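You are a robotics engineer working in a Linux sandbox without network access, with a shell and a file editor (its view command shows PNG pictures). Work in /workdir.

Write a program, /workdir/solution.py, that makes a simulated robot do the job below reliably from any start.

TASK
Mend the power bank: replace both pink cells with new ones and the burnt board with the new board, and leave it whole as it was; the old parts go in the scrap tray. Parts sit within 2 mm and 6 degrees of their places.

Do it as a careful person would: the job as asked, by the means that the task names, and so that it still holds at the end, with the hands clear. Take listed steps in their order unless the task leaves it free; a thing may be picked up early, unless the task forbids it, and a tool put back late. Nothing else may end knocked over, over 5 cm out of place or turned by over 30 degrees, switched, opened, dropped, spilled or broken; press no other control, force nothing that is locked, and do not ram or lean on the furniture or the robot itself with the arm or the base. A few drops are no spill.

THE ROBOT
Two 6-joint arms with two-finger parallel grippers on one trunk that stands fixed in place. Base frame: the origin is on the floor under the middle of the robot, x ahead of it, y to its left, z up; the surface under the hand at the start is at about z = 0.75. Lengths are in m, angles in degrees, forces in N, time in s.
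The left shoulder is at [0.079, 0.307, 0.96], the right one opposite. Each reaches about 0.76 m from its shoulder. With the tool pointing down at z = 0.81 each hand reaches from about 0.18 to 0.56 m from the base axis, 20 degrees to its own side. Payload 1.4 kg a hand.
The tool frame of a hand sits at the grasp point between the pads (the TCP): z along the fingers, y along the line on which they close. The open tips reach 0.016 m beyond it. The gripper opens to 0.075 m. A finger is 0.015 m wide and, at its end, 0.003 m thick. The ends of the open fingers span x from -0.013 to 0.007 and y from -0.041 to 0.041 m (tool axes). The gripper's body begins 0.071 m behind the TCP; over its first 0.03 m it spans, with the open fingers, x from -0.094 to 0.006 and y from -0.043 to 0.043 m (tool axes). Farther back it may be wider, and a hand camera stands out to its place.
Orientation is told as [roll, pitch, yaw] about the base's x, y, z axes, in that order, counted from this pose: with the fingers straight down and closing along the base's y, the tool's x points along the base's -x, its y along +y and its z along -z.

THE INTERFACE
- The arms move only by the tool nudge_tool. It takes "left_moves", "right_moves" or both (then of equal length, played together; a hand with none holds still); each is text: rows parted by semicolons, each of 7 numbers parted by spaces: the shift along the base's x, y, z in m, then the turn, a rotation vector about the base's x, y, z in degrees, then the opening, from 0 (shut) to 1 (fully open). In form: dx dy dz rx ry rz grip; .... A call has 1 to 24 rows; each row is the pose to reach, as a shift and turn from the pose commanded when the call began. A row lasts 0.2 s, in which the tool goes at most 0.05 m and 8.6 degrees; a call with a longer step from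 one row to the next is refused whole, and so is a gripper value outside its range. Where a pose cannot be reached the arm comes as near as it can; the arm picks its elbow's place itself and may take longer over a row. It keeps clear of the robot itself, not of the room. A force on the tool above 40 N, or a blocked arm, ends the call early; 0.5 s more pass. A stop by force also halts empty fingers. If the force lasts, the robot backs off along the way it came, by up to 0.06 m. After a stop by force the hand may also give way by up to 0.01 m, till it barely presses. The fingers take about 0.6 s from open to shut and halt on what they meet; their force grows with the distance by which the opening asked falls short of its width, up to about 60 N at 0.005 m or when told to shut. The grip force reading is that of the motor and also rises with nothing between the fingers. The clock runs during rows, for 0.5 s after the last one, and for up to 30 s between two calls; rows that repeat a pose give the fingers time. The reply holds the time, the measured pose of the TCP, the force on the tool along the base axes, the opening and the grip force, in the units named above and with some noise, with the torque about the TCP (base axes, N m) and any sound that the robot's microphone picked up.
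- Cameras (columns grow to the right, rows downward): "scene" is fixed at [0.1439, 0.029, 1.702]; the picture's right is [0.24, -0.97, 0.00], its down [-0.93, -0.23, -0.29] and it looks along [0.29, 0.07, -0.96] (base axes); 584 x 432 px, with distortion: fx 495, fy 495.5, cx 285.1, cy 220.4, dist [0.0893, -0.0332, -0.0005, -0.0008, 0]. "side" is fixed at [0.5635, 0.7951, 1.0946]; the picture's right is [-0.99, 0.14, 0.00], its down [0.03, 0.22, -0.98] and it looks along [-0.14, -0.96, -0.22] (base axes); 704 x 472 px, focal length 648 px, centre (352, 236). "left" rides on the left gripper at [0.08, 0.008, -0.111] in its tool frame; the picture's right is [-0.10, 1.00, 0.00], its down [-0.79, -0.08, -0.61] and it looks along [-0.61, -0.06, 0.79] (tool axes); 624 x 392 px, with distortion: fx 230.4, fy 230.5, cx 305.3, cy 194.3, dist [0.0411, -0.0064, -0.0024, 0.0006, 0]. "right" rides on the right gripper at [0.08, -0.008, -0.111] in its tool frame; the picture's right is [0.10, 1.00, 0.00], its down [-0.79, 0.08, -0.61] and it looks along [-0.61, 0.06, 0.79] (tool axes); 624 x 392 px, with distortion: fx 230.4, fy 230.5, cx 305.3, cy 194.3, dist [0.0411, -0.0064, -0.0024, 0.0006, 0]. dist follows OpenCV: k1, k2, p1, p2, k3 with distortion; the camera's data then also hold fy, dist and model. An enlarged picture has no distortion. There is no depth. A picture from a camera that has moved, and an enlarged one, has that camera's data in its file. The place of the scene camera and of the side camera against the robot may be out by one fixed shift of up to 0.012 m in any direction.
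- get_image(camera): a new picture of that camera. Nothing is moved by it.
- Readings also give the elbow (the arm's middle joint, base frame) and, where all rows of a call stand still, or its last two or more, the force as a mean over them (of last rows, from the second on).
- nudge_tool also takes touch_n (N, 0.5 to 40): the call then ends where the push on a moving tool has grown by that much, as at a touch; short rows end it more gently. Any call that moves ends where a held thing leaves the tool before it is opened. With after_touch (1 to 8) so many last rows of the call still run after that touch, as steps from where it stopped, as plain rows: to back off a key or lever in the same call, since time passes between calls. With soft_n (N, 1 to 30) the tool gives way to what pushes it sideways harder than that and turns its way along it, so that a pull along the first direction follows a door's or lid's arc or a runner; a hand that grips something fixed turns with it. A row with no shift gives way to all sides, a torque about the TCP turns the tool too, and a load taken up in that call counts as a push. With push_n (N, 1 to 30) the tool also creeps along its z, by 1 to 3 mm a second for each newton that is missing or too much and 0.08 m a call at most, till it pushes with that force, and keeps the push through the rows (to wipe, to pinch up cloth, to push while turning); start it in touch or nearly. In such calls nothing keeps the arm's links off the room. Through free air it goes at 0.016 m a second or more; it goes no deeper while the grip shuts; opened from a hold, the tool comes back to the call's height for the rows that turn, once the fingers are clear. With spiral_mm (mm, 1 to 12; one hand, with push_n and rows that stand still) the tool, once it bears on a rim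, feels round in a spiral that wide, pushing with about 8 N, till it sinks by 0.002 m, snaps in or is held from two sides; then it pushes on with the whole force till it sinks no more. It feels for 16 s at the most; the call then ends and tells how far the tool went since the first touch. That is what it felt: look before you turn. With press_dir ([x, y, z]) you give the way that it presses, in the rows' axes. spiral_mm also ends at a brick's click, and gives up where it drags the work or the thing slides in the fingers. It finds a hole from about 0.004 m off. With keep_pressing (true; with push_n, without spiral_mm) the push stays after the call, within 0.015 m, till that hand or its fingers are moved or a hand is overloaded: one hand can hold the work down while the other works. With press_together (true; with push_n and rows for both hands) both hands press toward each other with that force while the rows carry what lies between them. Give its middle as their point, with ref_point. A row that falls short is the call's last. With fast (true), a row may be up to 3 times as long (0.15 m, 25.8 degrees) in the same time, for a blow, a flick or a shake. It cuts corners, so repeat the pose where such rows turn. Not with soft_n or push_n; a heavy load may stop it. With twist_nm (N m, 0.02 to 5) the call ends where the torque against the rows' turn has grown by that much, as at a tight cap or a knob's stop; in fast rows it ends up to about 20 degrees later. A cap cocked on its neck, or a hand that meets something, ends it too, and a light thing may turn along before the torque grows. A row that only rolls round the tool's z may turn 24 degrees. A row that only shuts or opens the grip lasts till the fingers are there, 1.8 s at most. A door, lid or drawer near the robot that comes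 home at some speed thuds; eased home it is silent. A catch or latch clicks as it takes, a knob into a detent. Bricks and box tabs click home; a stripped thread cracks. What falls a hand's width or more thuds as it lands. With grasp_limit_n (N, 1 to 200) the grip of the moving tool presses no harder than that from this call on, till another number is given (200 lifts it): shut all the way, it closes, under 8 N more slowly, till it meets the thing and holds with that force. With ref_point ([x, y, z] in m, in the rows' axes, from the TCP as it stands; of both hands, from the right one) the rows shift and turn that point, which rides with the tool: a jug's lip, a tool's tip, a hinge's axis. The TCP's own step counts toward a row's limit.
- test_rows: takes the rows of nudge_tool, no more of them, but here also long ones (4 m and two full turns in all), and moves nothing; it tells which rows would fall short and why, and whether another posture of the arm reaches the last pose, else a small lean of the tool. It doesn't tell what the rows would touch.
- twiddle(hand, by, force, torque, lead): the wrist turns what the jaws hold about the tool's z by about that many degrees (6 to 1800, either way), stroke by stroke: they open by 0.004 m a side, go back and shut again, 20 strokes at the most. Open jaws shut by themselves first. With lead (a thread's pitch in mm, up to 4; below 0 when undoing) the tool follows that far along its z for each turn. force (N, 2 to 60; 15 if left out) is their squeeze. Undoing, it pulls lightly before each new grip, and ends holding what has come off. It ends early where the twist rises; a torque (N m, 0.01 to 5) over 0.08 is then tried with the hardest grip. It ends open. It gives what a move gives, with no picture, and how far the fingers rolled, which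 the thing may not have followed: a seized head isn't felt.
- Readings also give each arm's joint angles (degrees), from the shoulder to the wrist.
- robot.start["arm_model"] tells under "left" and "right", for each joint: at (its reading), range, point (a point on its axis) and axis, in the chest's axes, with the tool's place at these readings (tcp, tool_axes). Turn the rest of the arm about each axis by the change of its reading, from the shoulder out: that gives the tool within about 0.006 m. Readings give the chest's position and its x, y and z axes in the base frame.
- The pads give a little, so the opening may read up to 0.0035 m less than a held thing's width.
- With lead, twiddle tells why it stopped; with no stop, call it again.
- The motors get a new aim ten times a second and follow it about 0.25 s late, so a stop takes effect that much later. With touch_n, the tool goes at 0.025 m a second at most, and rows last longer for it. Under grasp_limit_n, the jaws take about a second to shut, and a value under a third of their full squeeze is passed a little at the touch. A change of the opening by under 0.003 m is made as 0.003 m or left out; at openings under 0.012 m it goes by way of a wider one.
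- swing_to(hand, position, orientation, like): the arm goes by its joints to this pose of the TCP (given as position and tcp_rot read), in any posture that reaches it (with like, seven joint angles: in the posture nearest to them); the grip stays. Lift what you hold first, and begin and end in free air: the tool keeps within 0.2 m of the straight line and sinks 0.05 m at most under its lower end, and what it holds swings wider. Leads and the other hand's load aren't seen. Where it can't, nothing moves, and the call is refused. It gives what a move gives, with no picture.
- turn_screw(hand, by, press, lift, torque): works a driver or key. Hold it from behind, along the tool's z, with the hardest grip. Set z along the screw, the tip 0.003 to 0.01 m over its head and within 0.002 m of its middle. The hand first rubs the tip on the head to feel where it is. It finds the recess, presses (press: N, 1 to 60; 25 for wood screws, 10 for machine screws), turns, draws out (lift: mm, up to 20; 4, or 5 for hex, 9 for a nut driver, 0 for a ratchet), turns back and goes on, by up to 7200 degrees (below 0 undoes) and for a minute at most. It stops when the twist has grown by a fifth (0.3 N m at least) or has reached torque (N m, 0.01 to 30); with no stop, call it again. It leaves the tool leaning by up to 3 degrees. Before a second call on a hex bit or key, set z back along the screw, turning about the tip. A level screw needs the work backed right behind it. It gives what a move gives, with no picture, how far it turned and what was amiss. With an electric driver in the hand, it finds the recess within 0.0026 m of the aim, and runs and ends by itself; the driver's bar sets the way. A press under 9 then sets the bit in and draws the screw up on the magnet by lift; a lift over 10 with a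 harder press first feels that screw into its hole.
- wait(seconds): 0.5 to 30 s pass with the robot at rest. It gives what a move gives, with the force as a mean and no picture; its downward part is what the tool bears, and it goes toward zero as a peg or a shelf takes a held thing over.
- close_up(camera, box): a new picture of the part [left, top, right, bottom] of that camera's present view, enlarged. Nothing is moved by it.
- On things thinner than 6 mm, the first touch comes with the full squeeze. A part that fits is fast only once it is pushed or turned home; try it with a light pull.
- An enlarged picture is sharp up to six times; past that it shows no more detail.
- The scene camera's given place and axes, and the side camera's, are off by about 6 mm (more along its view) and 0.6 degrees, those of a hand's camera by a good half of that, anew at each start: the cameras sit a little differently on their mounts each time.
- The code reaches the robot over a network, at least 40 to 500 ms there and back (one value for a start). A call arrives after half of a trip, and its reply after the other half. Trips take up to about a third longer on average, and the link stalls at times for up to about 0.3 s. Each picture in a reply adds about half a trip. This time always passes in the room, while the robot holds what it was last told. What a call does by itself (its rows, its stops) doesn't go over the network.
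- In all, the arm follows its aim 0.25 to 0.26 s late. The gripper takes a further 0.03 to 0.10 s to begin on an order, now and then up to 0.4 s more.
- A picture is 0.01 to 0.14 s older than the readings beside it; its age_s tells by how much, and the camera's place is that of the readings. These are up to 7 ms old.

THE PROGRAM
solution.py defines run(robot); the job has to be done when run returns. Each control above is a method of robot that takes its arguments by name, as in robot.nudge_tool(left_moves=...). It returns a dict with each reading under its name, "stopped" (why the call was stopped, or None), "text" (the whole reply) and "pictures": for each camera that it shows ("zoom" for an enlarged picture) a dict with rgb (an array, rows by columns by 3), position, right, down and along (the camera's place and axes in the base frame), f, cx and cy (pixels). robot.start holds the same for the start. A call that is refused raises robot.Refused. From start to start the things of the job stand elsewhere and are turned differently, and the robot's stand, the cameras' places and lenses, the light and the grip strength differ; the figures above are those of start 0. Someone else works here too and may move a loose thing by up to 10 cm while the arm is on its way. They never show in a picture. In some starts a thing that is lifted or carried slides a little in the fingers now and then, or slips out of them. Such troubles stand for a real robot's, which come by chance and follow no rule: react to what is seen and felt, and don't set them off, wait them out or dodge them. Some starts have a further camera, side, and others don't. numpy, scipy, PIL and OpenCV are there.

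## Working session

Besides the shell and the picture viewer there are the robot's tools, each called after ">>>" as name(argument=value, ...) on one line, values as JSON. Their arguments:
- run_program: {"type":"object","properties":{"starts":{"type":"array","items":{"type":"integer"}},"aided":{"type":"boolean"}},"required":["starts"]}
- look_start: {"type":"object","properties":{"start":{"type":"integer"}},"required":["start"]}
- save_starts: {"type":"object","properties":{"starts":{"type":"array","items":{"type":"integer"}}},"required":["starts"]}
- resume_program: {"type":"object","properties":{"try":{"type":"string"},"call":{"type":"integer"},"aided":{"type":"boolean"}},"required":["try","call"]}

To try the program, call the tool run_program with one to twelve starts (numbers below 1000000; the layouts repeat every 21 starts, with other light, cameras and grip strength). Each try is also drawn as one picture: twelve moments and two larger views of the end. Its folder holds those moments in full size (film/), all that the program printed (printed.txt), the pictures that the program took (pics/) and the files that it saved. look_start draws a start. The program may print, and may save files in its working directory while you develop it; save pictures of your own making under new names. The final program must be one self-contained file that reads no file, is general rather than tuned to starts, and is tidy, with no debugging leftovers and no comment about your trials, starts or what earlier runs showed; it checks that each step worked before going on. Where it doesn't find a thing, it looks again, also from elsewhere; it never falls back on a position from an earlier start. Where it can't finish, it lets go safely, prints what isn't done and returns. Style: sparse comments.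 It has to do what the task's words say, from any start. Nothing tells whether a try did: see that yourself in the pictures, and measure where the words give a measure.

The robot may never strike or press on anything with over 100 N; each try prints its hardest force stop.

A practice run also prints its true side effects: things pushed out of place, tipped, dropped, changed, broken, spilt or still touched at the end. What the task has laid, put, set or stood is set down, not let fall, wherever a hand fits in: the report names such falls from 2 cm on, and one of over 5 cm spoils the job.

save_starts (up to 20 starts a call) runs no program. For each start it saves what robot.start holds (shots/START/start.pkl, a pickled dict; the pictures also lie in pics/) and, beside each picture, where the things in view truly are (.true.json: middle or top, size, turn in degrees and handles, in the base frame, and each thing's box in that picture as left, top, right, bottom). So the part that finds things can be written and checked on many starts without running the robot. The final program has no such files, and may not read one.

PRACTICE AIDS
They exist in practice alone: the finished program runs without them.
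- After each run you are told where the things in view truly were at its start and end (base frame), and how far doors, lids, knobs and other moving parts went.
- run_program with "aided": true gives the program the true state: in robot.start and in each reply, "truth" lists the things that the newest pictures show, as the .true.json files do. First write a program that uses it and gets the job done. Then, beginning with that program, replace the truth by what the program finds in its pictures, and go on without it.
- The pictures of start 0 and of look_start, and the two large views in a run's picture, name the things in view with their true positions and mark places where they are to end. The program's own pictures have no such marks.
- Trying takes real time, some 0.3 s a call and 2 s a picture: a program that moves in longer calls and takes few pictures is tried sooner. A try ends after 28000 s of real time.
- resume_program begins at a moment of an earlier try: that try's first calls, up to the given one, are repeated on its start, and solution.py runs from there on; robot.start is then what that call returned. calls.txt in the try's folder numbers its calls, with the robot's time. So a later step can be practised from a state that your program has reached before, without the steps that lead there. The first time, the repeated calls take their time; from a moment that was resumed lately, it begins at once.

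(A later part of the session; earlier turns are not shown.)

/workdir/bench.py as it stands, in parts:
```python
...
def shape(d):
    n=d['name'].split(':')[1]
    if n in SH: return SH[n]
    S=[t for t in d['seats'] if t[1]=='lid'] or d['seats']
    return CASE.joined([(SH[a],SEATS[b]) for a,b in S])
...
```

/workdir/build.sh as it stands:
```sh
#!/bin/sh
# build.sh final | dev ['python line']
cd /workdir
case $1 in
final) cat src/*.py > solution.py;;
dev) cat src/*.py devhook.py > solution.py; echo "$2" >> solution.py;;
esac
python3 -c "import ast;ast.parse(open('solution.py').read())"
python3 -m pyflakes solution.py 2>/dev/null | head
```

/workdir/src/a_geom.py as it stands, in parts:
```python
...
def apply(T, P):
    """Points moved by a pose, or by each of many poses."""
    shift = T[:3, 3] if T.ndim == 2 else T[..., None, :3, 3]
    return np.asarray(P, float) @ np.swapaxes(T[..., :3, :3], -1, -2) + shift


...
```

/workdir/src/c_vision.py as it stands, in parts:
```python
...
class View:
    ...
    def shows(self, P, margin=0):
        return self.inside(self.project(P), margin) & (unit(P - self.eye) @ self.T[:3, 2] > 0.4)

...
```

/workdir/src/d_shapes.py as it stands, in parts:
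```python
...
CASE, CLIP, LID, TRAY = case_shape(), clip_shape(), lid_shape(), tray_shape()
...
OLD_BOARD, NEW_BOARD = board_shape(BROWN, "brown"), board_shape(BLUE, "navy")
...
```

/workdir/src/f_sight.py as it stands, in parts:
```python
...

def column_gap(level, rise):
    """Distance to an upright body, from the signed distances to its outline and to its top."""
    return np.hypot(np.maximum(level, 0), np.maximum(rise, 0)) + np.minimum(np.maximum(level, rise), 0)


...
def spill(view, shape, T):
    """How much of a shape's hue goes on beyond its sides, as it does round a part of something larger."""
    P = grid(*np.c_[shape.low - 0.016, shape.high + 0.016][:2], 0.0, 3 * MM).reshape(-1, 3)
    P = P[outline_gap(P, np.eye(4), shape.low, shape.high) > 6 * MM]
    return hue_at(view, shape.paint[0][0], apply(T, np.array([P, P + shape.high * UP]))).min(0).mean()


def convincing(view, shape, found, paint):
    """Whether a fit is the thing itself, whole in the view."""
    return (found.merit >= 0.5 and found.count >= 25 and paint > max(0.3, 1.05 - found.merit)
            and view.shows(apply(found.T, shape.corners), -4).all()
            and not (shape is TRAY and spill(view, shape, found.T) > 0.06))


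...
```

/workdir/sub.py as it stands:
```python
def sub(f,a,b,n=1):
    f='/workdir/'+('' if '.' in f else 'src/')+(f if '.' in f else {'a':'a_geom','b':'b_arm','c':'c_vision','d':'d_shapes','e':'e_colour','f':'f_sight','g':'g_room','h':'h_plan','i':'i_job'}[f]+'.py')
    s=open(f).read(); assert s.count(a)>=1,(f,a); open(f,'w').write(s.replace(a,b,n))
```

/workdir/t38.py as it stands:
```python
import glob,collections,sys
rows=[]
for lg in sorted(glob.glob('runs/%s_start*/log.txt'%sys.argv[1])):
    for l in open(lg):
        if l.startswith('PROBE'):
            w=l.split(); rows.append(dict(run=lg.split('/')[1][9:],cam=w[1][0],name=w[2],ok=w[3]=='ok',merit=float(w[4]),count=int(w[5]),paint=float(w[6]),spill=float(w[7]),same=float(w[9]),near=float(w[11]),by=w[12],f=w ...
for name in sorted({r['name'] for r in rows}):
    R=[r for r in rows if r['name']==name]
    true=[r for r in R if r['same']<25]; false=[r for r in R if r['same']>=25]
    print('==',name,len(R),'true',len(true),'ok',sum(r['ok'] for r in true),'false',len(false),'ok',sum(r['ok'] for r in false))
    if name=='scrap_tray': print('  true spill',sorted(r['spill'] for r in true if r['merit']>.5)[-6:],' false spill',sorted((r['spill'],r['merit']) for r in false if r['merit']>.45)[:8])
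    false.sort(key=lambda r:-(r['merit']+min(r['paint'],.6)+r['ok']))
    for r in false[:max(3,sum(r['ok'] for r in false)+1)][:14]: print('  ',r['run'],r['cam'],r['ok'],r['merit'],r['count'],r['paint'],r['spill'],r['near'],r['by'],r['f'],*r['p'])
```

```bash
cd /workdir && sed -n 330,545p src/i_job.py
```

```text
        arm, spot = self.planner.push(part)
        unsnapped = self.link.unsnapped
        self.lean_on(arm, spot, 12)
        self.push_home(arm, unsnapped)
        arm.relax()
        self.rise(arm, 50)
        self.pushable.remove(part)

    # ---- what to do next

    def carry(self, thing, poses, costs=np.zeros(1), seat=None, base=None, aside=False):
        """Do the next part of bringing a thing to one of the poses; True once it is there."""
        leg = self.planner.leg(thing, poses, costs, seat is not None, aside)
        if thing.seat:
            self.pull_out(thing, leg)
        elif not thing.arm:
            self.pick_up(thing, leg)
        elif leg.last and seat:
            self.put_in(thing, seat)
            return True
        else:
            self.set_down(thing, leg.target, base if leg.last else None)
            return leg.last
        return False

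    def to_seat(self, part, seat, aside=False):
        return self.carry(part, (self.sight.where(self.case) @ SEATS[seat])[None], seat=seat, aside=aside)

    def to_tray(self, parts):
        """Work on the first of these old parts; if it stays lost, the rest of the job goes on without it."""
        self.known(self.tray)
        if parts[0].lost and self.setbacks >= 4:
            self.sight.things.remove(parts[0])
            return
        self.known(parts[0])
        if parts[0].base is not self.tray:
            self.carry(parts[0], *self.planner.in_tray(parts, self.tray), base=self.tray)

    def lay_aside(self, thing, lean=0):
        """Bring a thing to bare mat nearby; leaning far enough, it drops onto its next face as it is let go."""
        here, tipped = self.sight.where(thing), turn(1, -lean)
        if lean:
            tipped[2, 3] = -apply(tipped, thing.shape.corners)[:, 2].min()
        poses, costs = self.planner.spots(thing, 1500, lambda poses: 20 * apart(poses, here), 0.03 if lean else 0.01)
        self.carry(thing, poses @ tipped, costs + 20 * apart(poses, here))

    def known(self, *things):
        for thing in things:
            if thing.lost:
                self.find(thing)
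                if thing in self.old.values():
                    self.book_scrap(thing)

    def book_scrap(self, part):
        """An old part that lies within the tray's walls is where it belongs."""
        tray, T = self.sight.where(self.tray), self.sight.where(part)
        if outline_gap(apply(T, footprint(part.shape)), tray, TRAY.low, TRAY.high).max() < 3 * MM:
            part.rides(self.tray, inv(tray) @ T)

    def inspect_tray(self):
        """See where the old parts have come to rest; cells roll."""
        for arm in self.arms:
            self.park(arm)
        view = self.sight.overview("scene")
        for part in self.old.values():
            if part.base is self.tray and self.sight.spot(view, part, around(self.sight.where(part), 0.05)):
                self.book_scrap(part)

    def step(self):
        """Take the next step; False when none is left."""
        load = next((arm.load for arm in self.arms if arm.load), None)
        if load and self.setbacks >= 3:
            self.lay_aside(load)
            return True
        self.known(self.case, self.lid, self.clip)
        scrap = [part for part in self.old.values() if part.base is not self.tray and part in self.sight.things]
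        seats = [seat for seat in self.old if self.old[seat] in scrap or not self.new[seat].seat]
        fallen = [part for part in self.sight.things
                  if not (part.lost or part.base or part.arm) and self.sight.on_case(part, self.sight.where(part))]
        covers = [part for part in (self.lid, self.clip) if part.arm or part.seat or part in fallen]
        unlatched = self.link.unsnapped > self.empty_seats() and not self.pulled
        loose = [part for part in self.pushable if unlatched and (part is self.lid or not self.lid.seat)]
        if self.station is None and not (load or loose or fallen):
            self.choose_station(seats)
        if loose and not load:
            self.push_again(loose[-1])
        elif self.station is not None:
            if self.carry(self.case, self.station[None]):
                self.station = None
        elif seats and covers:
            self.to_seat(covers[0], covers[0].kind, aside=True)
        elif seats and self.old[seats[0]] in scrap:
            self.to_tray(scrap)
        elif seats:
            self.known(self.new[seats[0]])
            if self.to_seat(self.new[seats[0]], seats[0]):
                self.inspect_tray()
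        elif not (self.clip.seat and self.lid.seat):
            part = self.lid if self.clip.seat else self.clip
            if part.shape in FALLEN_GRIPS:
                self.lay_aside(part, 65)
            else:
                self.to_seat(part, part.kind)
        elif self.case.arm or self.case_astray():
            poses = np.array([shifted(self.home, (x, y, 0)) for x, y in itertools.product((0, -0.01, 0.01), repeat=2)])
            if self.carry(self.case, poses, self.room.berth(self.case, poses) + 50 * apart(poses, self.home)):
                self.home = None
        else:
            return False
        return True

    def choose_station(self, seats):
        """Decide whether the case has to be shifted for the work that is left."""
        pulls = {part.seat: part for part in (self.lid, self.clip, *self.old.values()) if part.seat and seats}
        if pulls:
            self.station = self.planner.station(pulls, 13 if self.lid.seat else 25)
        elif self.setbacks and not self.lid.seat:
            self.station = self.planner.station({"lid": self.lid}, 25)

    def note_home(self):
        """Remember where the case lay before the hands first shifted it."""
        if self.home is None:
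            self.home = self.sight.where(self.case)

    def case_astray(self):
        if self.home is None:
            return False
        moved = gap(self.sight.where(self.case), self.home)
        return norm(moved[:2]) > 0.02 or abs(moved[5]) > 12 * DEG

    def trace(self, part, seat):
        """A part that came loose but is not in the hand has fallen back into its seat, or lies elsewhere."""
        part.rides(self.case, SEATS[seat], seat)
        if self.link.unsnapped <= self.empty_seats():
            return
        self.find(part)
        off = gap(self.sight.where(part), self.sight.where(self.case) @ SEATS[seat])
        askew = min(abs(off[5]), math.pi - abs(off[5])) if part is self.clip else abs(off[5])
        if norm(off[:2]) < 7 * MM and askew < 10 * DEG and part.shape not in FALLEN_GRIPS:
            part.rides(self.case, SEATS[seat], seat)

    def recover(self):
        """After a step that failed: take note of what has fallen, and lift the hands off the work."""
        if self.attempt:
            self.room.shunned.append(self.attempt)
        for arm in self.arms:
            thing = arm.load
            if thing and arm.width < thing.width - 5:
                T = self.sight.where(thing)
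                self.sight.note(thing, flat(*T[:2, 3], thing.rest, yaw_of(T)), sigmas(40, 3, 3, 30))
                thing.lost = True
        for arm in self.arms:
            if arm is not self.holder and arm.T[2, 3] < TABLE + 0.07:
                with contextlib.suppress(Trouble):
                    if arm.force[2] < -4:
                        arm.relax()
                    self.rise(arm, 40)
        with contextlib.suppress(Trouble):
            self.let_case_go()
            if self.pulled and not self.pulled[0].arm:
                self.trace(*self.pulled)
            if self.setbacks in (2, 4) and self.watched and not (self.watched.lost or self.watched.arm):
                self.find(self.watched)

    def work(self):
        failures = 0
        for _ in range(120):
            self.attempt = self.watched = None
            try:
                if not self.step():
                    return
                self.setbacks, self.pulled = 0, None
            except Trouble as trouble:
                print("Setback:", trouble)
                failures += 1
                self.setbacks += 1
                self.recover()
                if failures == PATIENCE or self.setbacks == 7:
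                    raise
        raise Trouble("the work does not come to an end")

    def let_go(self, arm):
        """Lay down what a hand still holds: on free mat if that can be done, else right below."""
        for _ in range(3):
            try:
                if arm.load:
                    self.lay_aside(arm.load)
            except Trouble:
                self.recover()
        if arm.load:
            self.put_below(arm)

    def undone(self):
        wants = [(part.base is self.tray, "the %s is not known to be in the scrap tray" % part.name)
                 for part in self.old.values()]
        wants += [(part.seat, "the %s is not in its place" % part.name)
                  for part in (*self.new.values(), self.clip, self.lid)]
        wants += [(self.link.unsnapped <= self.empty_seats(), "a part was not heard to snap home"),
                  (not self.case_astray(), "the power bank is not back where it lay")]
        return [words for done, words in wants if not done]

    def mend(self):
        try:
            self.survey()
            self.work()
        except Exception as trouble:
            print("Giving up:", trouble)
        for deed, arm in itertools.product((self.let_go, self.park), self.arms):
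            with contextlib.suppress(Trouble):
                deed(arm)
        undone = self.undone()
        print("Not done: %s." % "; ".join(undone) if undone else "The power bank is mended.")


def run(robot):
    Job(robot).mend()
```

```bash
cd /workdir && python3 t38.py 070; grep -h PROBE runs/070_start*/log.txt | awk '$3=="scrap_tray" && $10<25' | awk '{print $2,$4,$5,$6,$7,$8}' | sort -k3 -n | head -30; cat src/d_shapes.py
```

```text
== burnt_board 268 true 0 ok 0 false 268 ok 0
   212 r False 0.48 37 0.54 0.14 265.0 scrap_tray f453 570.0 -276.0 758.0
   157 r False 0.43 41 0.58 0.14 268.0 scrap_tray f194 747.0 -334.0 761.0
   204 r False 0.41 39 0.61 0.26 281.0 new_cell f473 689.0 183.0 758.0
== lid 259 true 5 ok 3 false 254 ok 47
   204 l True 0.92 171 0.84 0.01 31.0 lid f380 338.0 54.0 748.0
   212 l True 0.91 119 0.94 0.0 18.0 pink_cell f364 384.0 5.0 756.0
   185 l True 0.9 122 0.97 0.0 10.0 burnt_board f342 528.0 139.0 744.0
   211 r True 0.88 212 0.97 0.01 13.0 burnt_board f422 510.0 78.0 775.0
   212 l True 0.88 132 0.83 0.0 18.0 pink_cell f232 385.0 5.0 758.0
   185 l True 0.85 86 0.95 0.0 10.0 burnt_board f188 528.0 140.0 746.0
   211 r True 0.83 173 0.93 0.04 20.0 burnt_board f285 516.0 74.0 774.0
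   204 l True 0.93 194 0.45 0.0 26.0 pink_cell f246 337.0 49.0 747.0
   207 r True 0.73 137 0.97 0.16 167.0 new_cell f275 208.0 157.0 755.0
   207 r True 0.73 136 0.99 0.16 167.0 new_cell f279 208.0 157.0 755.0
   211 r True 0.71 140 1.0 0.69 375.0 new_cell f426 190.0 -351.0 736.0
   212 r True 0.69 142 0.92 0.14 184.0 new_board f295 190.0 170.0 735.0
   210 l True 0.68 85 0.78 0.22 158.0 new_board f295 482.0 270.0 751.0
   210 s True 0.66 77 0.95 0.43 51.0 new_board f44 570.0 126.0 749.0
== new_board 235 true 12 ok 6 false 223 ok 4
   185 l True 0.75 126 0.74 0.0 28.0 new_board f387 475.0 42.0 753.0
   211 r True 0.65 65 0.74 0.0 33.0 new_board f320 496.0 187.0 772.0
   208 r True 0.54 54 0.73 0.5 304.0 burnt_board f451 708.0 70.0 759.0
   205 r True 0.55 55 0.55 0.48 268.0 new_cell f482 739.0 89.0 744.0
   185 r False 0.5 82 0.71 0.0 35.0 new_board f307 503.0 54.0 777.0
== new_cell 71 true 31 ok 21 false 40 ok 15
   204 l True 0.89 81 0.89 0.0 36.0 new_cell f278 486.0 7.0 741.0
   204 l True 0.89 102 0.99 0.0 32.0 new_cell f411 264.0 284.0 756.0
   204 l True 0.89 80 0.93 0.0 37.0 new_cell f414 490.0 10.0 740.0
   211 r True 0.89 76 0.98 0.0 34.0 new_cell f311 420.0 -14.0 769.0
   207 l True 0.88 78 0.99 0.0 26.0 new_cell f364 264.0 305.0 763.0
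   211 r True 0.86 78 0.93 0.0 33.0 new_cell f464 413.0 -11.0 771.0
   185 r True 0.77 90 0.88 0.01 36.0 new_cell f298 354.0 56.0 771.0
   211 r True 0.75 88 0.97 0.17 62.0 new_cell f314 561.0 362.0 768.0
   185 l True 0.74 69 0.78 0.02 49.0 new_cell f229 643.0 65.0 757.0
   185 r True 0.74 89 0.93 0.17 72.0 new_cell f301 729.0 85.0 752.0
   185 r True 0.72 84 0.93 0.17 68.0 new_cell f304 725.0 83.0 755.0
   207 l True 0.72 64 0.97 0.0 26.0 new_cell f121 263.0 300.0 751.0
   185 l True 0.7 54 0.86 0.02 35.0 new_cell f384 654.0 56.0 747.0
   185 r True 0.7 76 0.88 0.0 32.0 new_cell f435 687.0 63.0 774.0
== pink_cell 232 true 0 ok 0 false 232 ok 0
   213 l False 0.3 29 0.6 0.08 49.0 scrap_tray f254 346.0 -76.0 761.0
   157 r False 0.65 33 0.17 0.0 48.0 scrap_tray f325 675.0 -121.0 764.0
   157 r False 0.67 38 0.1 0.01 62.0 scrap_tray f451 596.0 -134.0 761.0
== power_bank 266 true 59 ok 50 false 207 ok 24
   185 l True 0.94 428 0.73 0.08 14.0 lid f173 537.0 130.0 738.0
   185 l True 0.94 430 0.7 0.08 14.0 lid f177 536.0 130.0 738.0
   185 l True 0.94 384 0.84 0.03 13.0 lid f328 537.0 129.0 735.0
   211 r True 0.93 375 0.86 0.16 18.0 lid f409 505.0 65.0 766.0
   204 l True 0.91 282 0.87 0.45 19.0 pink_cell f368 329.0 43.0 739.0
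   211 r True 0.91 347 0.87 0.18 21.0 lid f269 511.0 61.0 765.0
   212 l True 0.91 353 0.8 0.49 9.0 pink_cell f224 377.0 -7.0 750.0
   212 l True 0.9 353 0.8 0.49 9.0 pink_cell f220 377.0 -7.0 750.0
   204 l True 0.87 342 0.69 0.49 13.0 pink_cell f231 327.0 38.0 739.0
   212 l True 0.76 259 0.57 0.39 27.0 lid f362 390.0 17.0 749.0
   207 l True 0.72 172 0.85 0.5 12.0 burnt_board f195 357.0 45.0 747.0
   207 l True 0.72 177 0.87 0.5 12.0 burnt_board f199 357.0 45.0 747.0
   210 l True 0.71 317 0.76 0.09 26.0 pink_cell f145 455.0 -184.0 764.0
   211 r True 0.69 304 0.6 0.13 13.0 burnt_board f419 516.0 91.0 766.0
== scrap_tray 167 true 45 ok 25 false 122 ok 15
  true spill [0.0, 0.0, 0.0, 0.0, 0.0, 0.0]  false spill [(0.0, 0.46), (0.0, 0.51), (0.0, 0.52), (0.0, 0.52), (0.0, 0.55), (0.0, 0.6), (0.0, 0.61), (0.0, 0.72)]
   185 r True 0.88 140 1.0 0.0 36.0 scrap_tray f246 656.0 -106.0 760.0
   185 r True 0.88 138 1.0 0.0 31.0 scrap_tray f399 654.0 -110.0 752.0
   210 l True 0.88 140 1.0 0.0 28.0 scrap_tray f130 367.0 -67.0 759.0
   211 r True 0.88 140 1.0 0.0 32.0 scrap_tray f403 527.0 -75.0 757.0
   212 l True 0.88 140 1.0 0.0 36.0 scrap_tray f206 362.0 -176.0 742.0
   213 l True 0.88 86 0.76 0.0 217.0 new_cell f362 630.0 215.0 748.0
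   157 l True 0.86 78 0.97 0.02 35.0 scrap_tray f206 672.0 -100.0 747.0
   157 l True 0.83 131 1.0 0.0 34.0 scrap_tray f351 673.0 -94.0 743.0
   204 l True 0.72 77 0.78 0.0 231.0 new_board f363 623.0 229.0 748.0
   207 l True 0.66 85 0.92 0.02 187.0 new_cell f318 650.0 176.0 749.0
   204 l True 0.61 87 0.95 0.0 34.0 scrap_tray f228 337.0 -96.0 745.0
   208 r True 0.52 68 0.62 0.0 279.0 burnt_board f264 614.0 126.0 749.0
   185 l True 0.51 72 0.78 0.0 59.0 scrap_tray f164 613.0 -89.0 753.0
   185 l True 0.51 82 0.86 0.01 79.0 scrap_tray f318 586.0 -85.0 769.0
left no 0.37 34 0.76 0.26
right no 0.38 29 0.38 0.00
left no 0.39 43 0.70 0.01
left no 0.39 62 0.97 0.20
right no 0.39 62 0.86 0.14
scene no 0.39 60 0.84 0.15
left no 0.40 63 0.94 0.19
left no 0.42 67 0.97 0.00
left no 0.43 81 0.83 0.25
right no 0.43 68 0.91 0.18
left no 0.47 66 0.96 0.00
right no 0.49 84 0.89 0.14
right no 0.70 60 0.50 0.00
right ok 0.72 113 1.00 0.00
scene ok 0.72 120 1.00 0.00
right ok 0.75 121 1.00 0.00
right no 0.76 50 0.25 0.00
right ok 0.77 121 1.00 0.00
scene ok 0.77 117 1.00 0.00
scene ok 0.78 131 1.00 0.00
scene ok 0.80 125 1.00 0.00
right no 0.81 102 0.94 0.00
right no 0.81 64 0.48 0.00
scene ok 0.81 127 1.00 0.00
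left ok 0.82 139 0.99 0.00
scene ok 0.83 132 1.00 0.00
left no 0.84 108 0.93 0.00
right no 0.84 92 0.90 0.00
right ok 0.84 136 1.00 0.00
right ok 0.84 138 1.00 0.00


# ---------------------------------------------------------------- what the things look like (mm)

TABLE = 0.75
PINK, RED, GREEN = (0.8, -0.3, 0.0), (1.0, -0.5, -0.5), (-0.6, 1.0, -0.4)
YELLOW, BLUE, BROWN = (0.3, 0.7, -1.0), (-1.0, 0.0, 1.0), (0.9, 0.3, -0.8)


def both(make):
    return [make(1), make(-1)]


def span(a, b, side):
    return tuple(sorted((a * side, b * side)))


@functools.lru_cache(None)
def finger_shape(width):
    front = np.array([(4.1, 2.67, 16), (4.57, 7.57, -12.1), (4.96, 18.95, -40)])
    back = np.array([(-6.1, 0, 16), (-19.1, 0, 1.6), (-31.2, 0, -18)])
    lines, solids = [], []
    for s in (1, -1):
        def put(P):
            return (np.asarray(P, float) + (0, width / 2, 0)) * (1, s, 1)
        for i in (0, 1):
            lines.append(edge(*put(front[i:i + 2]), (0, s, 0), DARK, 1.5))
            if width > 40:
                lines.append(edge(*put(back[i:i + 2]), (0, -s, 0), DARK, 1.5, 0.5))
        lines.append(edge(*put([(4.1, 0, 16), (4.1, 1.6, 16)]), (0.7, 0, 0.7), DARK, 0.4, 2))
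        for ends in (((16, -6, 2.7), (-12, -34, 7.6)), ((-12, -34, 7.6), (-62, -96, 27))):
            corners = [(x, y, z) for z, rear, thick in ends for x in (5, rear) for y in (0, thick)]
            solids.append(Solid(put(corners) * MM))
    solids.append(block((-96, 12), (-50, 50), (-200, -68)))
    return Shape([Marks(*lines)], solids)


def cell_shape(colour, band, hue):
    drum = Drum(9, [(-31.7, 23.6, colour), (23.6, 31, RED)], [(-31.7, -1, colour), (23.6, 1, band), (31, 1, RED)])
    return Shape([drum], [rod((-31.7, 31), 8.8)], [(hue, (-31, 23), (-8, 8)), ("red", (24, 32), (-8, 8))])


def board_shape(card, hue):
    plate = block((-10.5, 10.5), (-22.5, 22.5), (0, 1.8))
    shells = both(lambda s: block((-10.7, 2.6), span(8.4, 21.2, s), (1.8, 7.8)))
    parts = [Facets(plate, card, 1.5)] + [Facets(solid, LIGHT, 1.5, skip=("z", "x")) for solid in shells]
    mouth = (8.9, 2.2), (20.7, 2.2), (20.7, 6.9), (8.9, 6.9)
    parts += both(lambda s: patch([(-10.7, y * s, z) for y, z in mouth], DARK, 1.5))
    chips = [block((3, 10), (-3.5, 3.5), (1.6, 6)), block((-11, -5), (-4, 4), (1.6, 4.5))]
    paint = [(hue, (3, 10.5), (-22, 22)), (hue, (-5, 3), (-8, 8))] + both(lambda s: ("pale", (-10, 2), span(9, 21, s)))
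    return Shape(parts, [plate] + chips + shells, paint)


def case_shape():
    profile = np.array([(32.7, 2), (36.5, 2), (36.5, 17.7), (34.1, 17.7), (32.7, 15.5)])
    front, flank = ((-28.5, 0), (28.5, 0), (28.5, 8), (-28.5, 8)), ((-64.7, 0), (38, 0), (38, 8), (-64.7, 8))
    parts = [patch(oblong((42.6, 60.2), (-21.6, 21.6), 26.5), LIGHT, 2.0, -0.5),
             patch([(-64.7, y, z) for y, z in front], DARK, 1.5, facing=(-1, 0, 0))]
    parts += both(lambda s: patch([(x, 28.5 * s, z) for x, z in flank], DARK, 3.0, 0.7, facing=(0, s, 0)))
    solids = [block((-64.5, -62.5), (-28, 28), (0, 8)), block((-64.5, 38), (-28, 28), (0, 2)),
              prism([(38, 0), (66, 0), (66, 24), (63, 26.4), (41, 26.4), (38, 24)], (-28.5, 28.5))]
    for y in (16, -16):
        plus, minus = (prism(profile * (s, 1), (y - 6, y + 6)) for s in (1, -1))
        solids += [plus, minus, block((-64.5, 38), span(26.4, 28.3, y / 16), (0, 8))]
        parts += [Facets(plus, RED, 1.2, skip=("z",)), Facets(prism(profile[2:] * (-1, 1), (y - 6, y + 6)), LIGHT, 0.7),
                  patch(oblong((-22.5, -17.9), (y + 1, y + 4.6), 3.2), LIGHT, 1.0),
                  patch(oblong((20.6, 22.6), (y - 4.5, y + 4.5), 3.2), RED, 1.0)]
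    return Shape(parts, solids, [("dark", (39, 66), (-28, 28))])


def clip_shape():
    plate, stem = block((-6.7, 6.7), (-25.1, 25.1), (12.4, 13.9)), block((-6.8, 6.8), (-5.3, 5.3), (0, 12.4))
    lips = both(lambda s: block((-6.7, 6.7), span(23.8, 25.1, s), (9.4, 12.4)))
    return Shape([Facets(plate, YELLOW, 1.5)] + [Facets(solid, YELLOW, 1.5, skip=("Z",)) for solid in [stem] + lips],
                 [plate, stem] + lips, [("yellow", (-6.7, 6.7), (-25, 25))])


def toppled(shape, quarters, paint):
    """A shape that has fallen over by so many quarter turns about y."""
    T = turn(1, 90 * quarters)
    corners = apply(T, shape.corners)
    T = shifted(T, (-(corners[:, 0].min() + corners[:, 0].max()) / 2, 0, -corners[:, 2].min()))
    return Shape([Placed(shape, T)], shape.at(T), paint)


def lid_shape():
    body = block((-51.7, 51.7), (-28.7, 28.7), (0, 17.6))
    return Shape([Facets(body, LIGHT, shaded=True, skip=("xz", "Xz")),
                  patch([(38, -8.2, 17.6), (38, 8.2, 17.6), (48, 0, 17.6)], DARK, 1.5)],
                 [body], [("white", (-51, 51), (-28, 28))])


def tray_shape():
    walls = (both(lambda s: block(span(45.5, 50, s), (-62.5, 62.5), (0, 30)))
             + both(lambda s: block((-50, 50), span(58, 62.5, s), (0, 30))))
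    body = block((-50, 50), (-62.5, 62.5), (0, 30))
    return Shape([Facets(body, RED, 3.0, skip=("xy", "xY", "Xy", "XY"))], walls, [("red", (-50, 50), (-62, 62))], walls)


CASE, CLIP, LID, TRAY = case_shape(), clip_shape(), lid_shape(), tray_shape()
CLIP_ON_SIDE = toppled(CLIP, 1, [("yellow", (-7, 5), (-5, 5)), ("yellow", (5.5, 7), (-25, 25))])
CLIP_ON_BACK = toppled(CLIP, 2, [("yellow", (-6.7, 6.7), (-5, 5))])
CLIPS = CLIP, CLIP_ON_SIDE, CLIP_ON_BACK
OLD_CELL, NEW_CELL = cell_shape(PINK, (0, 0.3, 0.7), "pink"), cell_shape(GREEN, (-0.7, 0.7, 0), "green")
OLD_BOARD, NEW_BOARD = board_shape(BROWN, "brown"), board_shape(BLUE, "navy")
SEATS = {"lid": pose((-0.0139, 0, 0.0087)), "clip": pose((0, 0, 0.0098)), "board": pose((-0.0504, 0, 0.0087)),
         "left cell": pose((0.0002, 0.016, 0.0129)), "right cell": pose((0.0002, -0.016, 0.0129))}
```

```bash
cd /workdir && cat src/e_colour.py; grep -h "spot" runs/069_start*/log.txt | head -5; cat devhook.py | head -150
```

```text
# ---------------------------------------------------------------- spotting things by their colours

HUES = {
    "green": lambda r, b, light: ramp(np.minimum(-r, -b), 0.1, 0.35),
    "red": lambda r, b, light: ramp(np.minimum(r, r - b), 0.35, 0.7),
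    "pink": lambda r, b, light: (ramp(np.minimum(r, r + b + 0.08), 0.1, 0.22) * ramp(light, -0.2, 0.15)
                                 * ramp(r, 0.8, 0.6)),
    "yellow": lambda r, b, light: ramp(-b - r, 0.25, 0.55) * ramp(r, -0.2, 0.0),
    "blue": lambda r, b, light: ramp(b - r, 0.05, 0.5) * ramp(b, -0.05, 0.15),
    "navy": lambda r, b, light: ramp(b - r, 0.05, 0.4) * ramp(b, -0.05, 0.15) * ramp(light, 0.8, 0.35),
    "brown": lambda r, b, light: ramp(-b, 0.17, 0.35) * ramp(r, -0.1, 0.05) * ramp(light, 0.6, 0.3),
    "white": lambda r, b, light: ramp(light, 0.3, 0.6) * ramp(np.hypot(r - 0.06, b + 0.12), 0.25, 0.15),
    "pale": lambda r, b, light: ramp(light, 0.05, 0.45),
    "dark": lambda r, b, light: ramp(-light, 0.1, 0.4),
}


def tones(rgb):
    """Redness, blueness and lightness, on log scales."""
    r, g, b = np.moveaxis(np.log(rgb + 6), -1, 0)
    return np.stack([r - g, b - g, (r + g + b) / 3], -1)


def usual_tone(samples):
    """The commonest tone among the darker samples: that of the bench mat."""
    dim = samples[samples[:, 2] <= np.percentile(samples[:, 2], 75)]
    dim = dim[::1 + len(dim) // 1500]
    near = np.linalg.norm(dim[:, None, :2] - dim[:, :2], axis=-1) < 0.035
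    return np.median(dim[near[near.sum(1).argmax()]], 0)


def hue_at(view, hue, P):
    """How much of a hue a view shows at a grid of points."""
    tone = tones(view.sample(view.project(P), 0.6)) - view.mat
    return (HUES[hue](*np.moveaxis(tone, -1, 0)) * view.shows(P)).astype(np.float32)


def grid(x, y, z, step):
    X, Y = np.meshgrid(np.arange(*x, step), np.arange(*y, step), indexing="ij")
    return np.stack([X, Y, np.full_like(X, z)], -1)


def stencil(paint, yaw, step, alone):
    """Weights that favour a hue on these patches and, with alone, its absence round them."""
    half = math.ceil((max(math.hypot(np.abs(x).max(), np.abs(y).max()) for _, x, y in paint) + 7) * MM / step)
    P = grid(*[(-half * step, (half + 0.5) * step)] * 2, 0.0, step) @ turn(2, yaw)[:3, :3] / MM
    out = np.min([(np.abs(P[..., :2] - np.mean(spans, 1)) - np.ptp(spans, 1) / 2).max(-1) for _, *spans in paint], 0)
    inner, ring = ramp(out, 1, -1), ramp(np.abs(out - 4.5), 3.5, 2)
    return (inner / inner.sum() - alone * ring / ring.sum()).astype(np.float32)


def hue_shares(shape):
    areas = {}
    for hue, x, y in shape.paint:
        areas[hue] = areas.get(hue, 0) + np.ptp(x) * np.ptp(y)
    return {hue: area ** 0.5 / sum(a ** 0.5 for a in areas.values()) for hue, area in areas.items()}


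def reversals(shape):
    """Half turns that a shape may be mistaken by: about its middle, and about its largest patch."""
    _, x, y = max(shape.paint, key=lambda patch: np.ptp(patch[1]) * np.ptp(patch[2]))
    return [turn(2, 180)] + ([flat(sum(x) * MM, sum(y) * MM, 0, 180)] if abs(sum(x)) > 20 else [])


def candidates(view, shape, z, window, count=14):
    """The level poses in a window of the bench at which a view shows a shape's colours best."""
    step = 2 * MM if norm(shape.high - shape.low) < 0.09 else 3 * MM
    P = grid(*window, z + 0.8 * shape.high[2], step)
    yaws = np.arange(0, 360 if any(sum(x) or sum(y) for _, x, y in shape.paint) else 180, 10)
    score = np.ones((len(yaws),) + P.shape[:2], np.float32)
    shares = hue_shares(shape)
    for hue, share in shares.items():
        image, paint = hue_at(view, hue, P), [p for p in shape.paint if p[0] == hue]
        main = hue == max(shares, key=shares.get)
        for i, yaw in enumerate(yaws):
            match = cv2.filter2D(image, -1, stencil(paint, yaw, step, main), borderType=cv2.BORDER_CONSTANT)
            score[i] *= (np.maximum(match, 0) + (0 if main else 0.1)) ** share
    peaks = ndimage.maximum_filter(score, (9, 9, 9), mode=("wrap", "nearest", "nearest"))
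    tops = np.argwhere((score == peaks) & (score > 0.22))
    tops = tops[np.argsort(-score[tuple(tops.T)])[:count]]
    return [flat(*P[i, j, :2], z, yaws[k]) for k, i, j in tops]


def painted(view, shape, T):
    """How well a view bears out a shape's paint at T."""
    total, shares = 1.0, hue_shares(shape)
    for hue, share in shares.items():
        P = np.vstack([grid(np.multiply(x, MM), np.multiply(y, MM), 0.7 * shape.high[2], 1.5 * MM).reshape(-1, 3)
                       for name, x, y in shape.paint if name == hue])
        total *= max(hue_at(view, hue, apply(T, P)[None]).mean(), 0.25 * (share < max(shares.values()))) ** share
    return total


def bottle_votes(view, ground):
    """For each place on the bench: how much a bottle's label, blue over green, shows above it."""
    towards = np.arctan2(*np.moveaxis((view.eye - ground)[..., 1::-1], -1, 0))
    votes = 0
    for a in np.linspace(-0.9, 0.9, 7):
        P = ground + 0.04 * np.stack([np.cos(towards + a), np.sin(towards + a), 0 * towards], -1)
        votes += np.minimum(hue_at(view, "blue", P + 0.193 * UP), hue_at(view, "green", P + 0.168 * UP)) / 7
    return votes


# ======== DEV ONLY
import pickle, os, time, sys, io, traceback
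np.set_printoptions(precision=1, suppress=True, linewidth=170)
S6 = np.array([1e3] * 3 + [1 / DEG] * 3)
DEV = {"n": 0, "calls": 0, "pics": 0, "log": None, "t0": time.time()}
def L(*a):
    if DEV["log"] is None: DEV["log"] = open("log.txt", "w", 1)
    DEV["log"].write(" ".join(" ".join(str(x).split()) if isinstance(x, np.ndarray) else str(x) for x in a) + "\n")
def dev_draw(view, shape, T, hid):
    im = (255 * (np.clip(view.rgb[:, :, ::-1], 0, 255) / 255) ** .65).astype(np.uint8).copy()
    rows = shape.outline(view, T, hid)
    if len(rows):
        n, found, clear = find_edges(view, T, rows, 2.5)
        u = view.project(apply(T, rows[:, :3])); miss = np.abs((n * (found - u)).sum(1))
        for a, m, c in zip(u, miss, clear):
            cv2.circle(im, tuple(int(v) for v in np.round(a * 8)), 8, (0, 255, 0) if m < 1.3 and c > .3 else (255, 0, 255), -1, cv2.LINE_AA, 3)
    return im
class Pick(pickle.Pickler):
    def persistent_id(self, o):
        if o is DEV.get("robot"): return "robot"
        if isinstance(o, type) and globals().get(o.__name__) is o and o.__module__ == __name__: return o.__name__
        if isinstance(o, Shape):
            for k, v in globals().items():
                if v is o: return k
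class Unpick(pickle.Unpickler):
    def persistent_load(self, k): return DEV.get("robot") if k == "robot" else globals()[k]
def dump(o, f):
    with open(f, "wb") as h: Pick(h).dump(o)
def undump(f): return Unpick(open(f, "rb")).load()
_fit = fit
def fit(view, shape, T, prior, hidden_by=(), reach=3 * MM, swing=3.0, depth=0.0):
    r = _fit(view, shape, T, prior, hidden_by, reach, swing, depth)
    if not DEV.get("robot"): return r
    DEV["n"] += 1
    fr = sys._getframe(1)
    if fr.f_code.co_name.startswith("<"): fr = fr.f_back
    if fr.f_back.f_code.co_name == "measure_held": fr = fr.f_back
    th = fr.f_locals.get("thing"); name = fr.f_code.co_name.replace("measure_", "").replace("measure", "m") + ":" + (th.name if th else "")
    im = dev_draw(view, shape, r.T, hidden_by)
    cv2.putText(im, "%d %s %.2f" % (DEV["n"], name, r.merit), (3, 14), 0, .5, (0, 255, 255))
    cv2.imwrite("f%04d.jpg" % DEV["n"], im, [1, 80])
    L("    f%d" % DEV["n"], view.camera[0], name, "%.2f" % r.merit, r.count, (gap(r.T, T) * S6).round(1))
    if DEV.get("keep"):
        v = copy.copy(view); v.smooth = {}; v.rgb = cv2.imencode(".png", view.rgb.astype(np.uint8))[1]
        dump(dict(name=name, v=v, T0=T, T=r.T, prior=prior, reach=reach, swing=swing, h=list(hidden_by), shape=th and th.shape,
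                  seats=[(t.shape, t.seat) for t in DEV["job"].sight.things if t.seat]), "f%04d.pkl" % DEV["n"])
    return r
_fade = Estimate.fade
def fade(self, key, keep, sigma):
    if DEV.get("robot") and sys._getframe(1).f_code.co_name == "learn": L("    surprise", getattr(key, "name", key), sigma * (S6 if isinstance(key, Thing) else 1)) if not (isinstance(key, tuple) and key[1] == "foot") else 0
    _fade(self, key, keep, sigma)
Estimate.fade = fade
_call = Link.call
def call(self, name, **a):
    r = _call(self, name, **a); DEV["calls"] += 1; DEV["pics"] += name in ("close_up", "get_image")
    if r.get("truth"):
        DEV["truth"] = r["truth"]; was = DEV.setdefault("was", {}); names = [t["name"] for t in r["truth"]]
        for t in r["truth"]:
            n = t["name"]
            if "centre" in t and not any(w in n for w in ("cell", "board", "power bank lid", "pick", "scrap tray top")) and names.count(n) == 1 and n != "scrap tray":
                if n in was and norm(np.subtract(t["centre"], was[n][0])) > (0.006 if "case" in n else 0.004) and not DEV["job"].case.arm:
                    L("  MOVED", n, (np.subtract(t["centre"], was[n][0]) * 1e3).round(), "c%d-%d" % (was[n][1], DEV["calls"]))
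                was[n] = t["centre"], DEV["calls"]
    known = ("stops so far", "clock", "left_", "right_", "chest", "left joints", "right joints")
    extra = [l for l in r.get("text", "").splitlines() if not l.startswith(known)] if name not in ("close_up", "get_image") else []
    if name == "wait": L("    wait")
    if extra or r.get("stopped"): L("  >> c%d" % DEV["calls"], name, r.get("stopped") or "", *[e[:150] for e in extra if not e.startswith("stopped")])
    return r
Link.call = call
_book = Job.book_scrap
def book(self, part): _book(self, part); L("  booked", part.name, part.base is self.tray, part.base and (part.offset[:3, 3] * 1e3).round(), "err", true_of(part) and true_of(self.tray) and ((self.sight.where(part) - self.sight.where(self.tray))[:2, 3] - np.subtract(true_of(part)["centre"], true_of(self.tray)["centre"])[:2]) * 1e3)
Job.book_scrap = book
def true(name): return [t for t in DEV.get("truth") or [] if t["name"] == name]
NAMES = {"power bank": "power bank case", "lid": "white power bank lid", "cell clip": "yellow cell clip", "new cell": "new green cell", "scrap tray": "red scrap tray"}
def true_of(th):
    p = DEV["job"].sight.where(th)[:3, 3]; ts = true(NAMES.get(th.name, th.name))
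    return min(ts, key=lambda t: norm(p - t["centre"])) if ts else None
def true_off(th, seat):
    c, t = true_of(DEV["job"].case), true_of(th)
    if not (c and t): return ""
    mid = (th.shape.low + th.shape.high) / 2 * (0, 0, 1)
    return "TRUE %s yaw %d tilt %d" % (((apply(inv(flat(*c["centre"][:2], TABLE, c["yaw"])), t["centre"]) - apply(SEATS[seat], mid)) * 1e3).round(0), wrap(t["yaw"] - c["yaw"]), t["tilt"])
def say(x):
    if isinstance(x, Thing): return x.name
    if isinstance(x, Arm): return x.hand
    if isinstance(x, Leg): return "[%s cost %.1f %s tilt %.0f roll %s %s %s %.0f]" % (x.arm.hand, x.cost, "AB"[int(x.grasp[0, 0] > 0)], np.degrees(np.arcsin(x.grasp[0, 2] * np.sign(x.grasp[0, 0]))), "" if x.roll is None else "%.0f/%.0f" % (np.degrees(np.arctan2(x.roll[2, 1], x.roll[2, 2])), yaw_of(x.roll)), "last" if x.last else "mat", (x.target[:2, 3] * 1e3).round(), yaw_of(x.target))
    if isinstance(x, np.ndarray) and x.shape == (4, 4): return "%s %.0f" % ((x[:2, 3] * 1e3).round(), yaw_of(x))
    return x if isinstance(x, str) else ""
def logged(cls, name):
    f = getattr(cls, name)
    def g(self, *a, **k):
        if DEV.get("robot") and name != "carry": L("%s c%d" % (name.upper(), DEV["calls"]), *map(say, a))
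        try: return f(self, *a, **k)
        except Trouble as e:
            if not getattr(e, "told", 0): L("  !! c%d" % DEV["calls"], e); e.told = 1
            raise
    setattr(cls, name, g)
for n in ("carry", "find", "pick_up", "pull_out", "hold_case", "set_down", "put_in", "recover", "push_again", "lay_aside", "inspect_tray", "trace"):
    if hasattr(Job, n): logged(Job, n)
def load_off(arm):
    s = DEV["job"].sight; th = arm.load
    if not th: return ""
    seat = min(SEATS, key=lambda k: norm(gap(s.where(s.case) @ SEATS[k], s.where(th))[:3]) + (th.kind not in k))
    g = gap(inv(s.where(s.case)) @ s.where(th), SEATS[seat]) * S6
    return g if norm(g[:3]) < 30 else "z %.1f" % ((s.where(th)[2, 3] - TABLE) * 1e3)
_press = Arm.press
def press(self, n):
    z = self.T; a = load_off(self); _press(self, n)
    if n > 2: L("  press %.0f" % n, a, "->", load_off(self) if self.load and self.load.kind != "case" else gap(self.T, z) * S6, "over %.0f" % (overshoot(self.hand, self.joints, self.aim) * 1e3))
Arm.press = press
_creep = Arm.creep
def creep(self, T, *a):
    _creep(self, T, *a)
    if sys._getframe(1).f_code.co_name == "close_on": L("    fine", gap(self.T, T)[:3] * 1e3, "F %.1f" % self.force[2])
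Arm.creep = creep
_grip = Arm.grip
def grip(self, o): _grip(self, o); L("  grip %.0f -> %.1f" % (o, self.width))
Arm.grip = grip
_play = Arm.play
def play(self, aims):
    d = DEV.get("drop")
    if d and d["arm"] is self and self.opening == 0 and self.width > 10:
        ks = [k for k, q in enumerate(aims) if fk(self.hand, q)[2, 3] > d["z"]]
        if "frac" in d: ks = [int(d["frac"] * len(aims))] if sys._getframe(2).f_code.co_name == "go" and len(aims) > 4 else []
        if ks:
            DEV["drop"] = None; _play(self, aims[:ks[0] + 1]); load, self.load = self.load, None
            L("  ** DROP at %.0f" % ((self.T[2, 3] - d["z0"]) * 1e3))
            for o in (self.width + 5, 0): self.opening = o; _play(self, [self.aim] * 3)
            self.load = load; self.settle()
            raise Trouble("the %s slipped (sabotage)" % d["name"])
    _play(self, aims)
Arm.play = play
_close = Job.close_on
def close_on(self, arm, thing, leg):
    r = _close(self, arm, thing, leg); DEV["drop"] = None
    if DEV.get("sabotage"):
        rng = DEV.setdefault("rng", np.random.default_rng(int(abs(self.home[0, 3] if self.home is not None else arm.T[0, 3]) * 1e6)))
        key = id(thing), bool(thing.seat)
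        if thing.kind != "case" and key not in DEV.setdefault("dropped", set()) and rng.uniform() < DEV["sabotage"]:
            DEV["dropped"].add(key); z = fk(arm.hand, arm.aim)[2, 3]
            DEV["drop"] = dict(arm=arm, name=thing.name, z0=arm.T[2, 3], z=z + (rng.uniform(0.025, 0.04) if thing.seat else rng.uniform(0.012, 0.029)))
            if rng.uniform() < DEV.get("midair", 0): DEV["drop"]["frac"] = rng.uniform(0.15, 0.99)
    return r
Job.close_on = close_on
_descend = Job.descend
def descend(self, arm, goal, *a, **k):
    r = _descend(self, arm, goal, *a, **k); G = goal(); e = gap(arm.T, G) * S6; R = turn(2, yaw_of(G @ DOWN))[:3, :3]
    L("  down", np.r_[e[:3] @ R, e[3:] @ R], "q", arm.joints.round(0), "F", arm.force); return r
```

```bash
cd /workdir && python3 - <<'E'
from sub import sub
sub('f', '''    return (found.merit >= 0.5 and found.count >= 25 and paint > max(0.3, 1.05 - found.merit)
            and view.shows(apply(found.T, shape.corners), -4).all()
            and not (shape is TRAY and spill(view, shape, found.T) > 0.06))
''', '''    merit, count, most_spill = STRICTER.get(shape, (0.5, 25, 1))
    return (found.merit >= merit and found.count >= count and paint > max(0.3, 1.05 - found.merit)
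            and view.shows(apply(found.T, shape.corners), -4).all() and spill(view, shape, found.T) <= most_spill)
''')
sub('f', '''def column_gap(level, rise):''', '''# Least merit, least count of edge points and most spill, for things that have look-alikes about.
STRICTER = {TRAY: (0.62, 95, 0.06), LID: (0.76, 25, 1), NEW_BOARD: (0.5, 25, 0.3)}


def column_gap(level, rise):''')
E
head -12 src/f_sight.py; awk 'length>120' src/*.py; ./build.sh dev ''; mkdir -p snap/071 && cp src/*.py snap/071/; cat sm; cat lg; df -h /workdir | tail -1
```

```text
# ---------------------------------------------------------------- keeping track of things

# Least merit, least count of edge points and most spill, for things that have look-alikes about.
STRICTER = {TRAY: (0.62, 95, 0.06), LID: (0.76, 25, 1), NEW_BOARD: (0.5, 25, 0.3)}


def column_gap(level, rise):
    """Distance to an upright body, from the signed distances to its outline and to its top."""
    return np.hypot(np.maximum(level, 0), np.maximum(rise, 0)) + np.minimum(np.maximum(level, rise), 0)

#!/bin/sh
# sm runprefix : troubles per run
for d in $(ls -d runs/$1_start* | sort -t t -k3 -n); do echo "== $d: $(grep -c '^P[IU][CL]' $d/log.txt) picks, $(grep -c 'TRUE' $d/log.txt) puts"; grep -n '!!\|Traceback\|Error\|^FIND\|^PUSH_AG\|^LAY' $d/log.txt | head -${2:-8} | cut -c1-130; done
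#!/bin/sh
# lg run [from] [n] : log without fits
grep -v "^    f[0-9]\|^    wait" runs/$1/log.txt | tail -n +${2:-1} | head -${3:-40} | cut -c1-190
/dev/vda        252G   28G   54G  35% /
```

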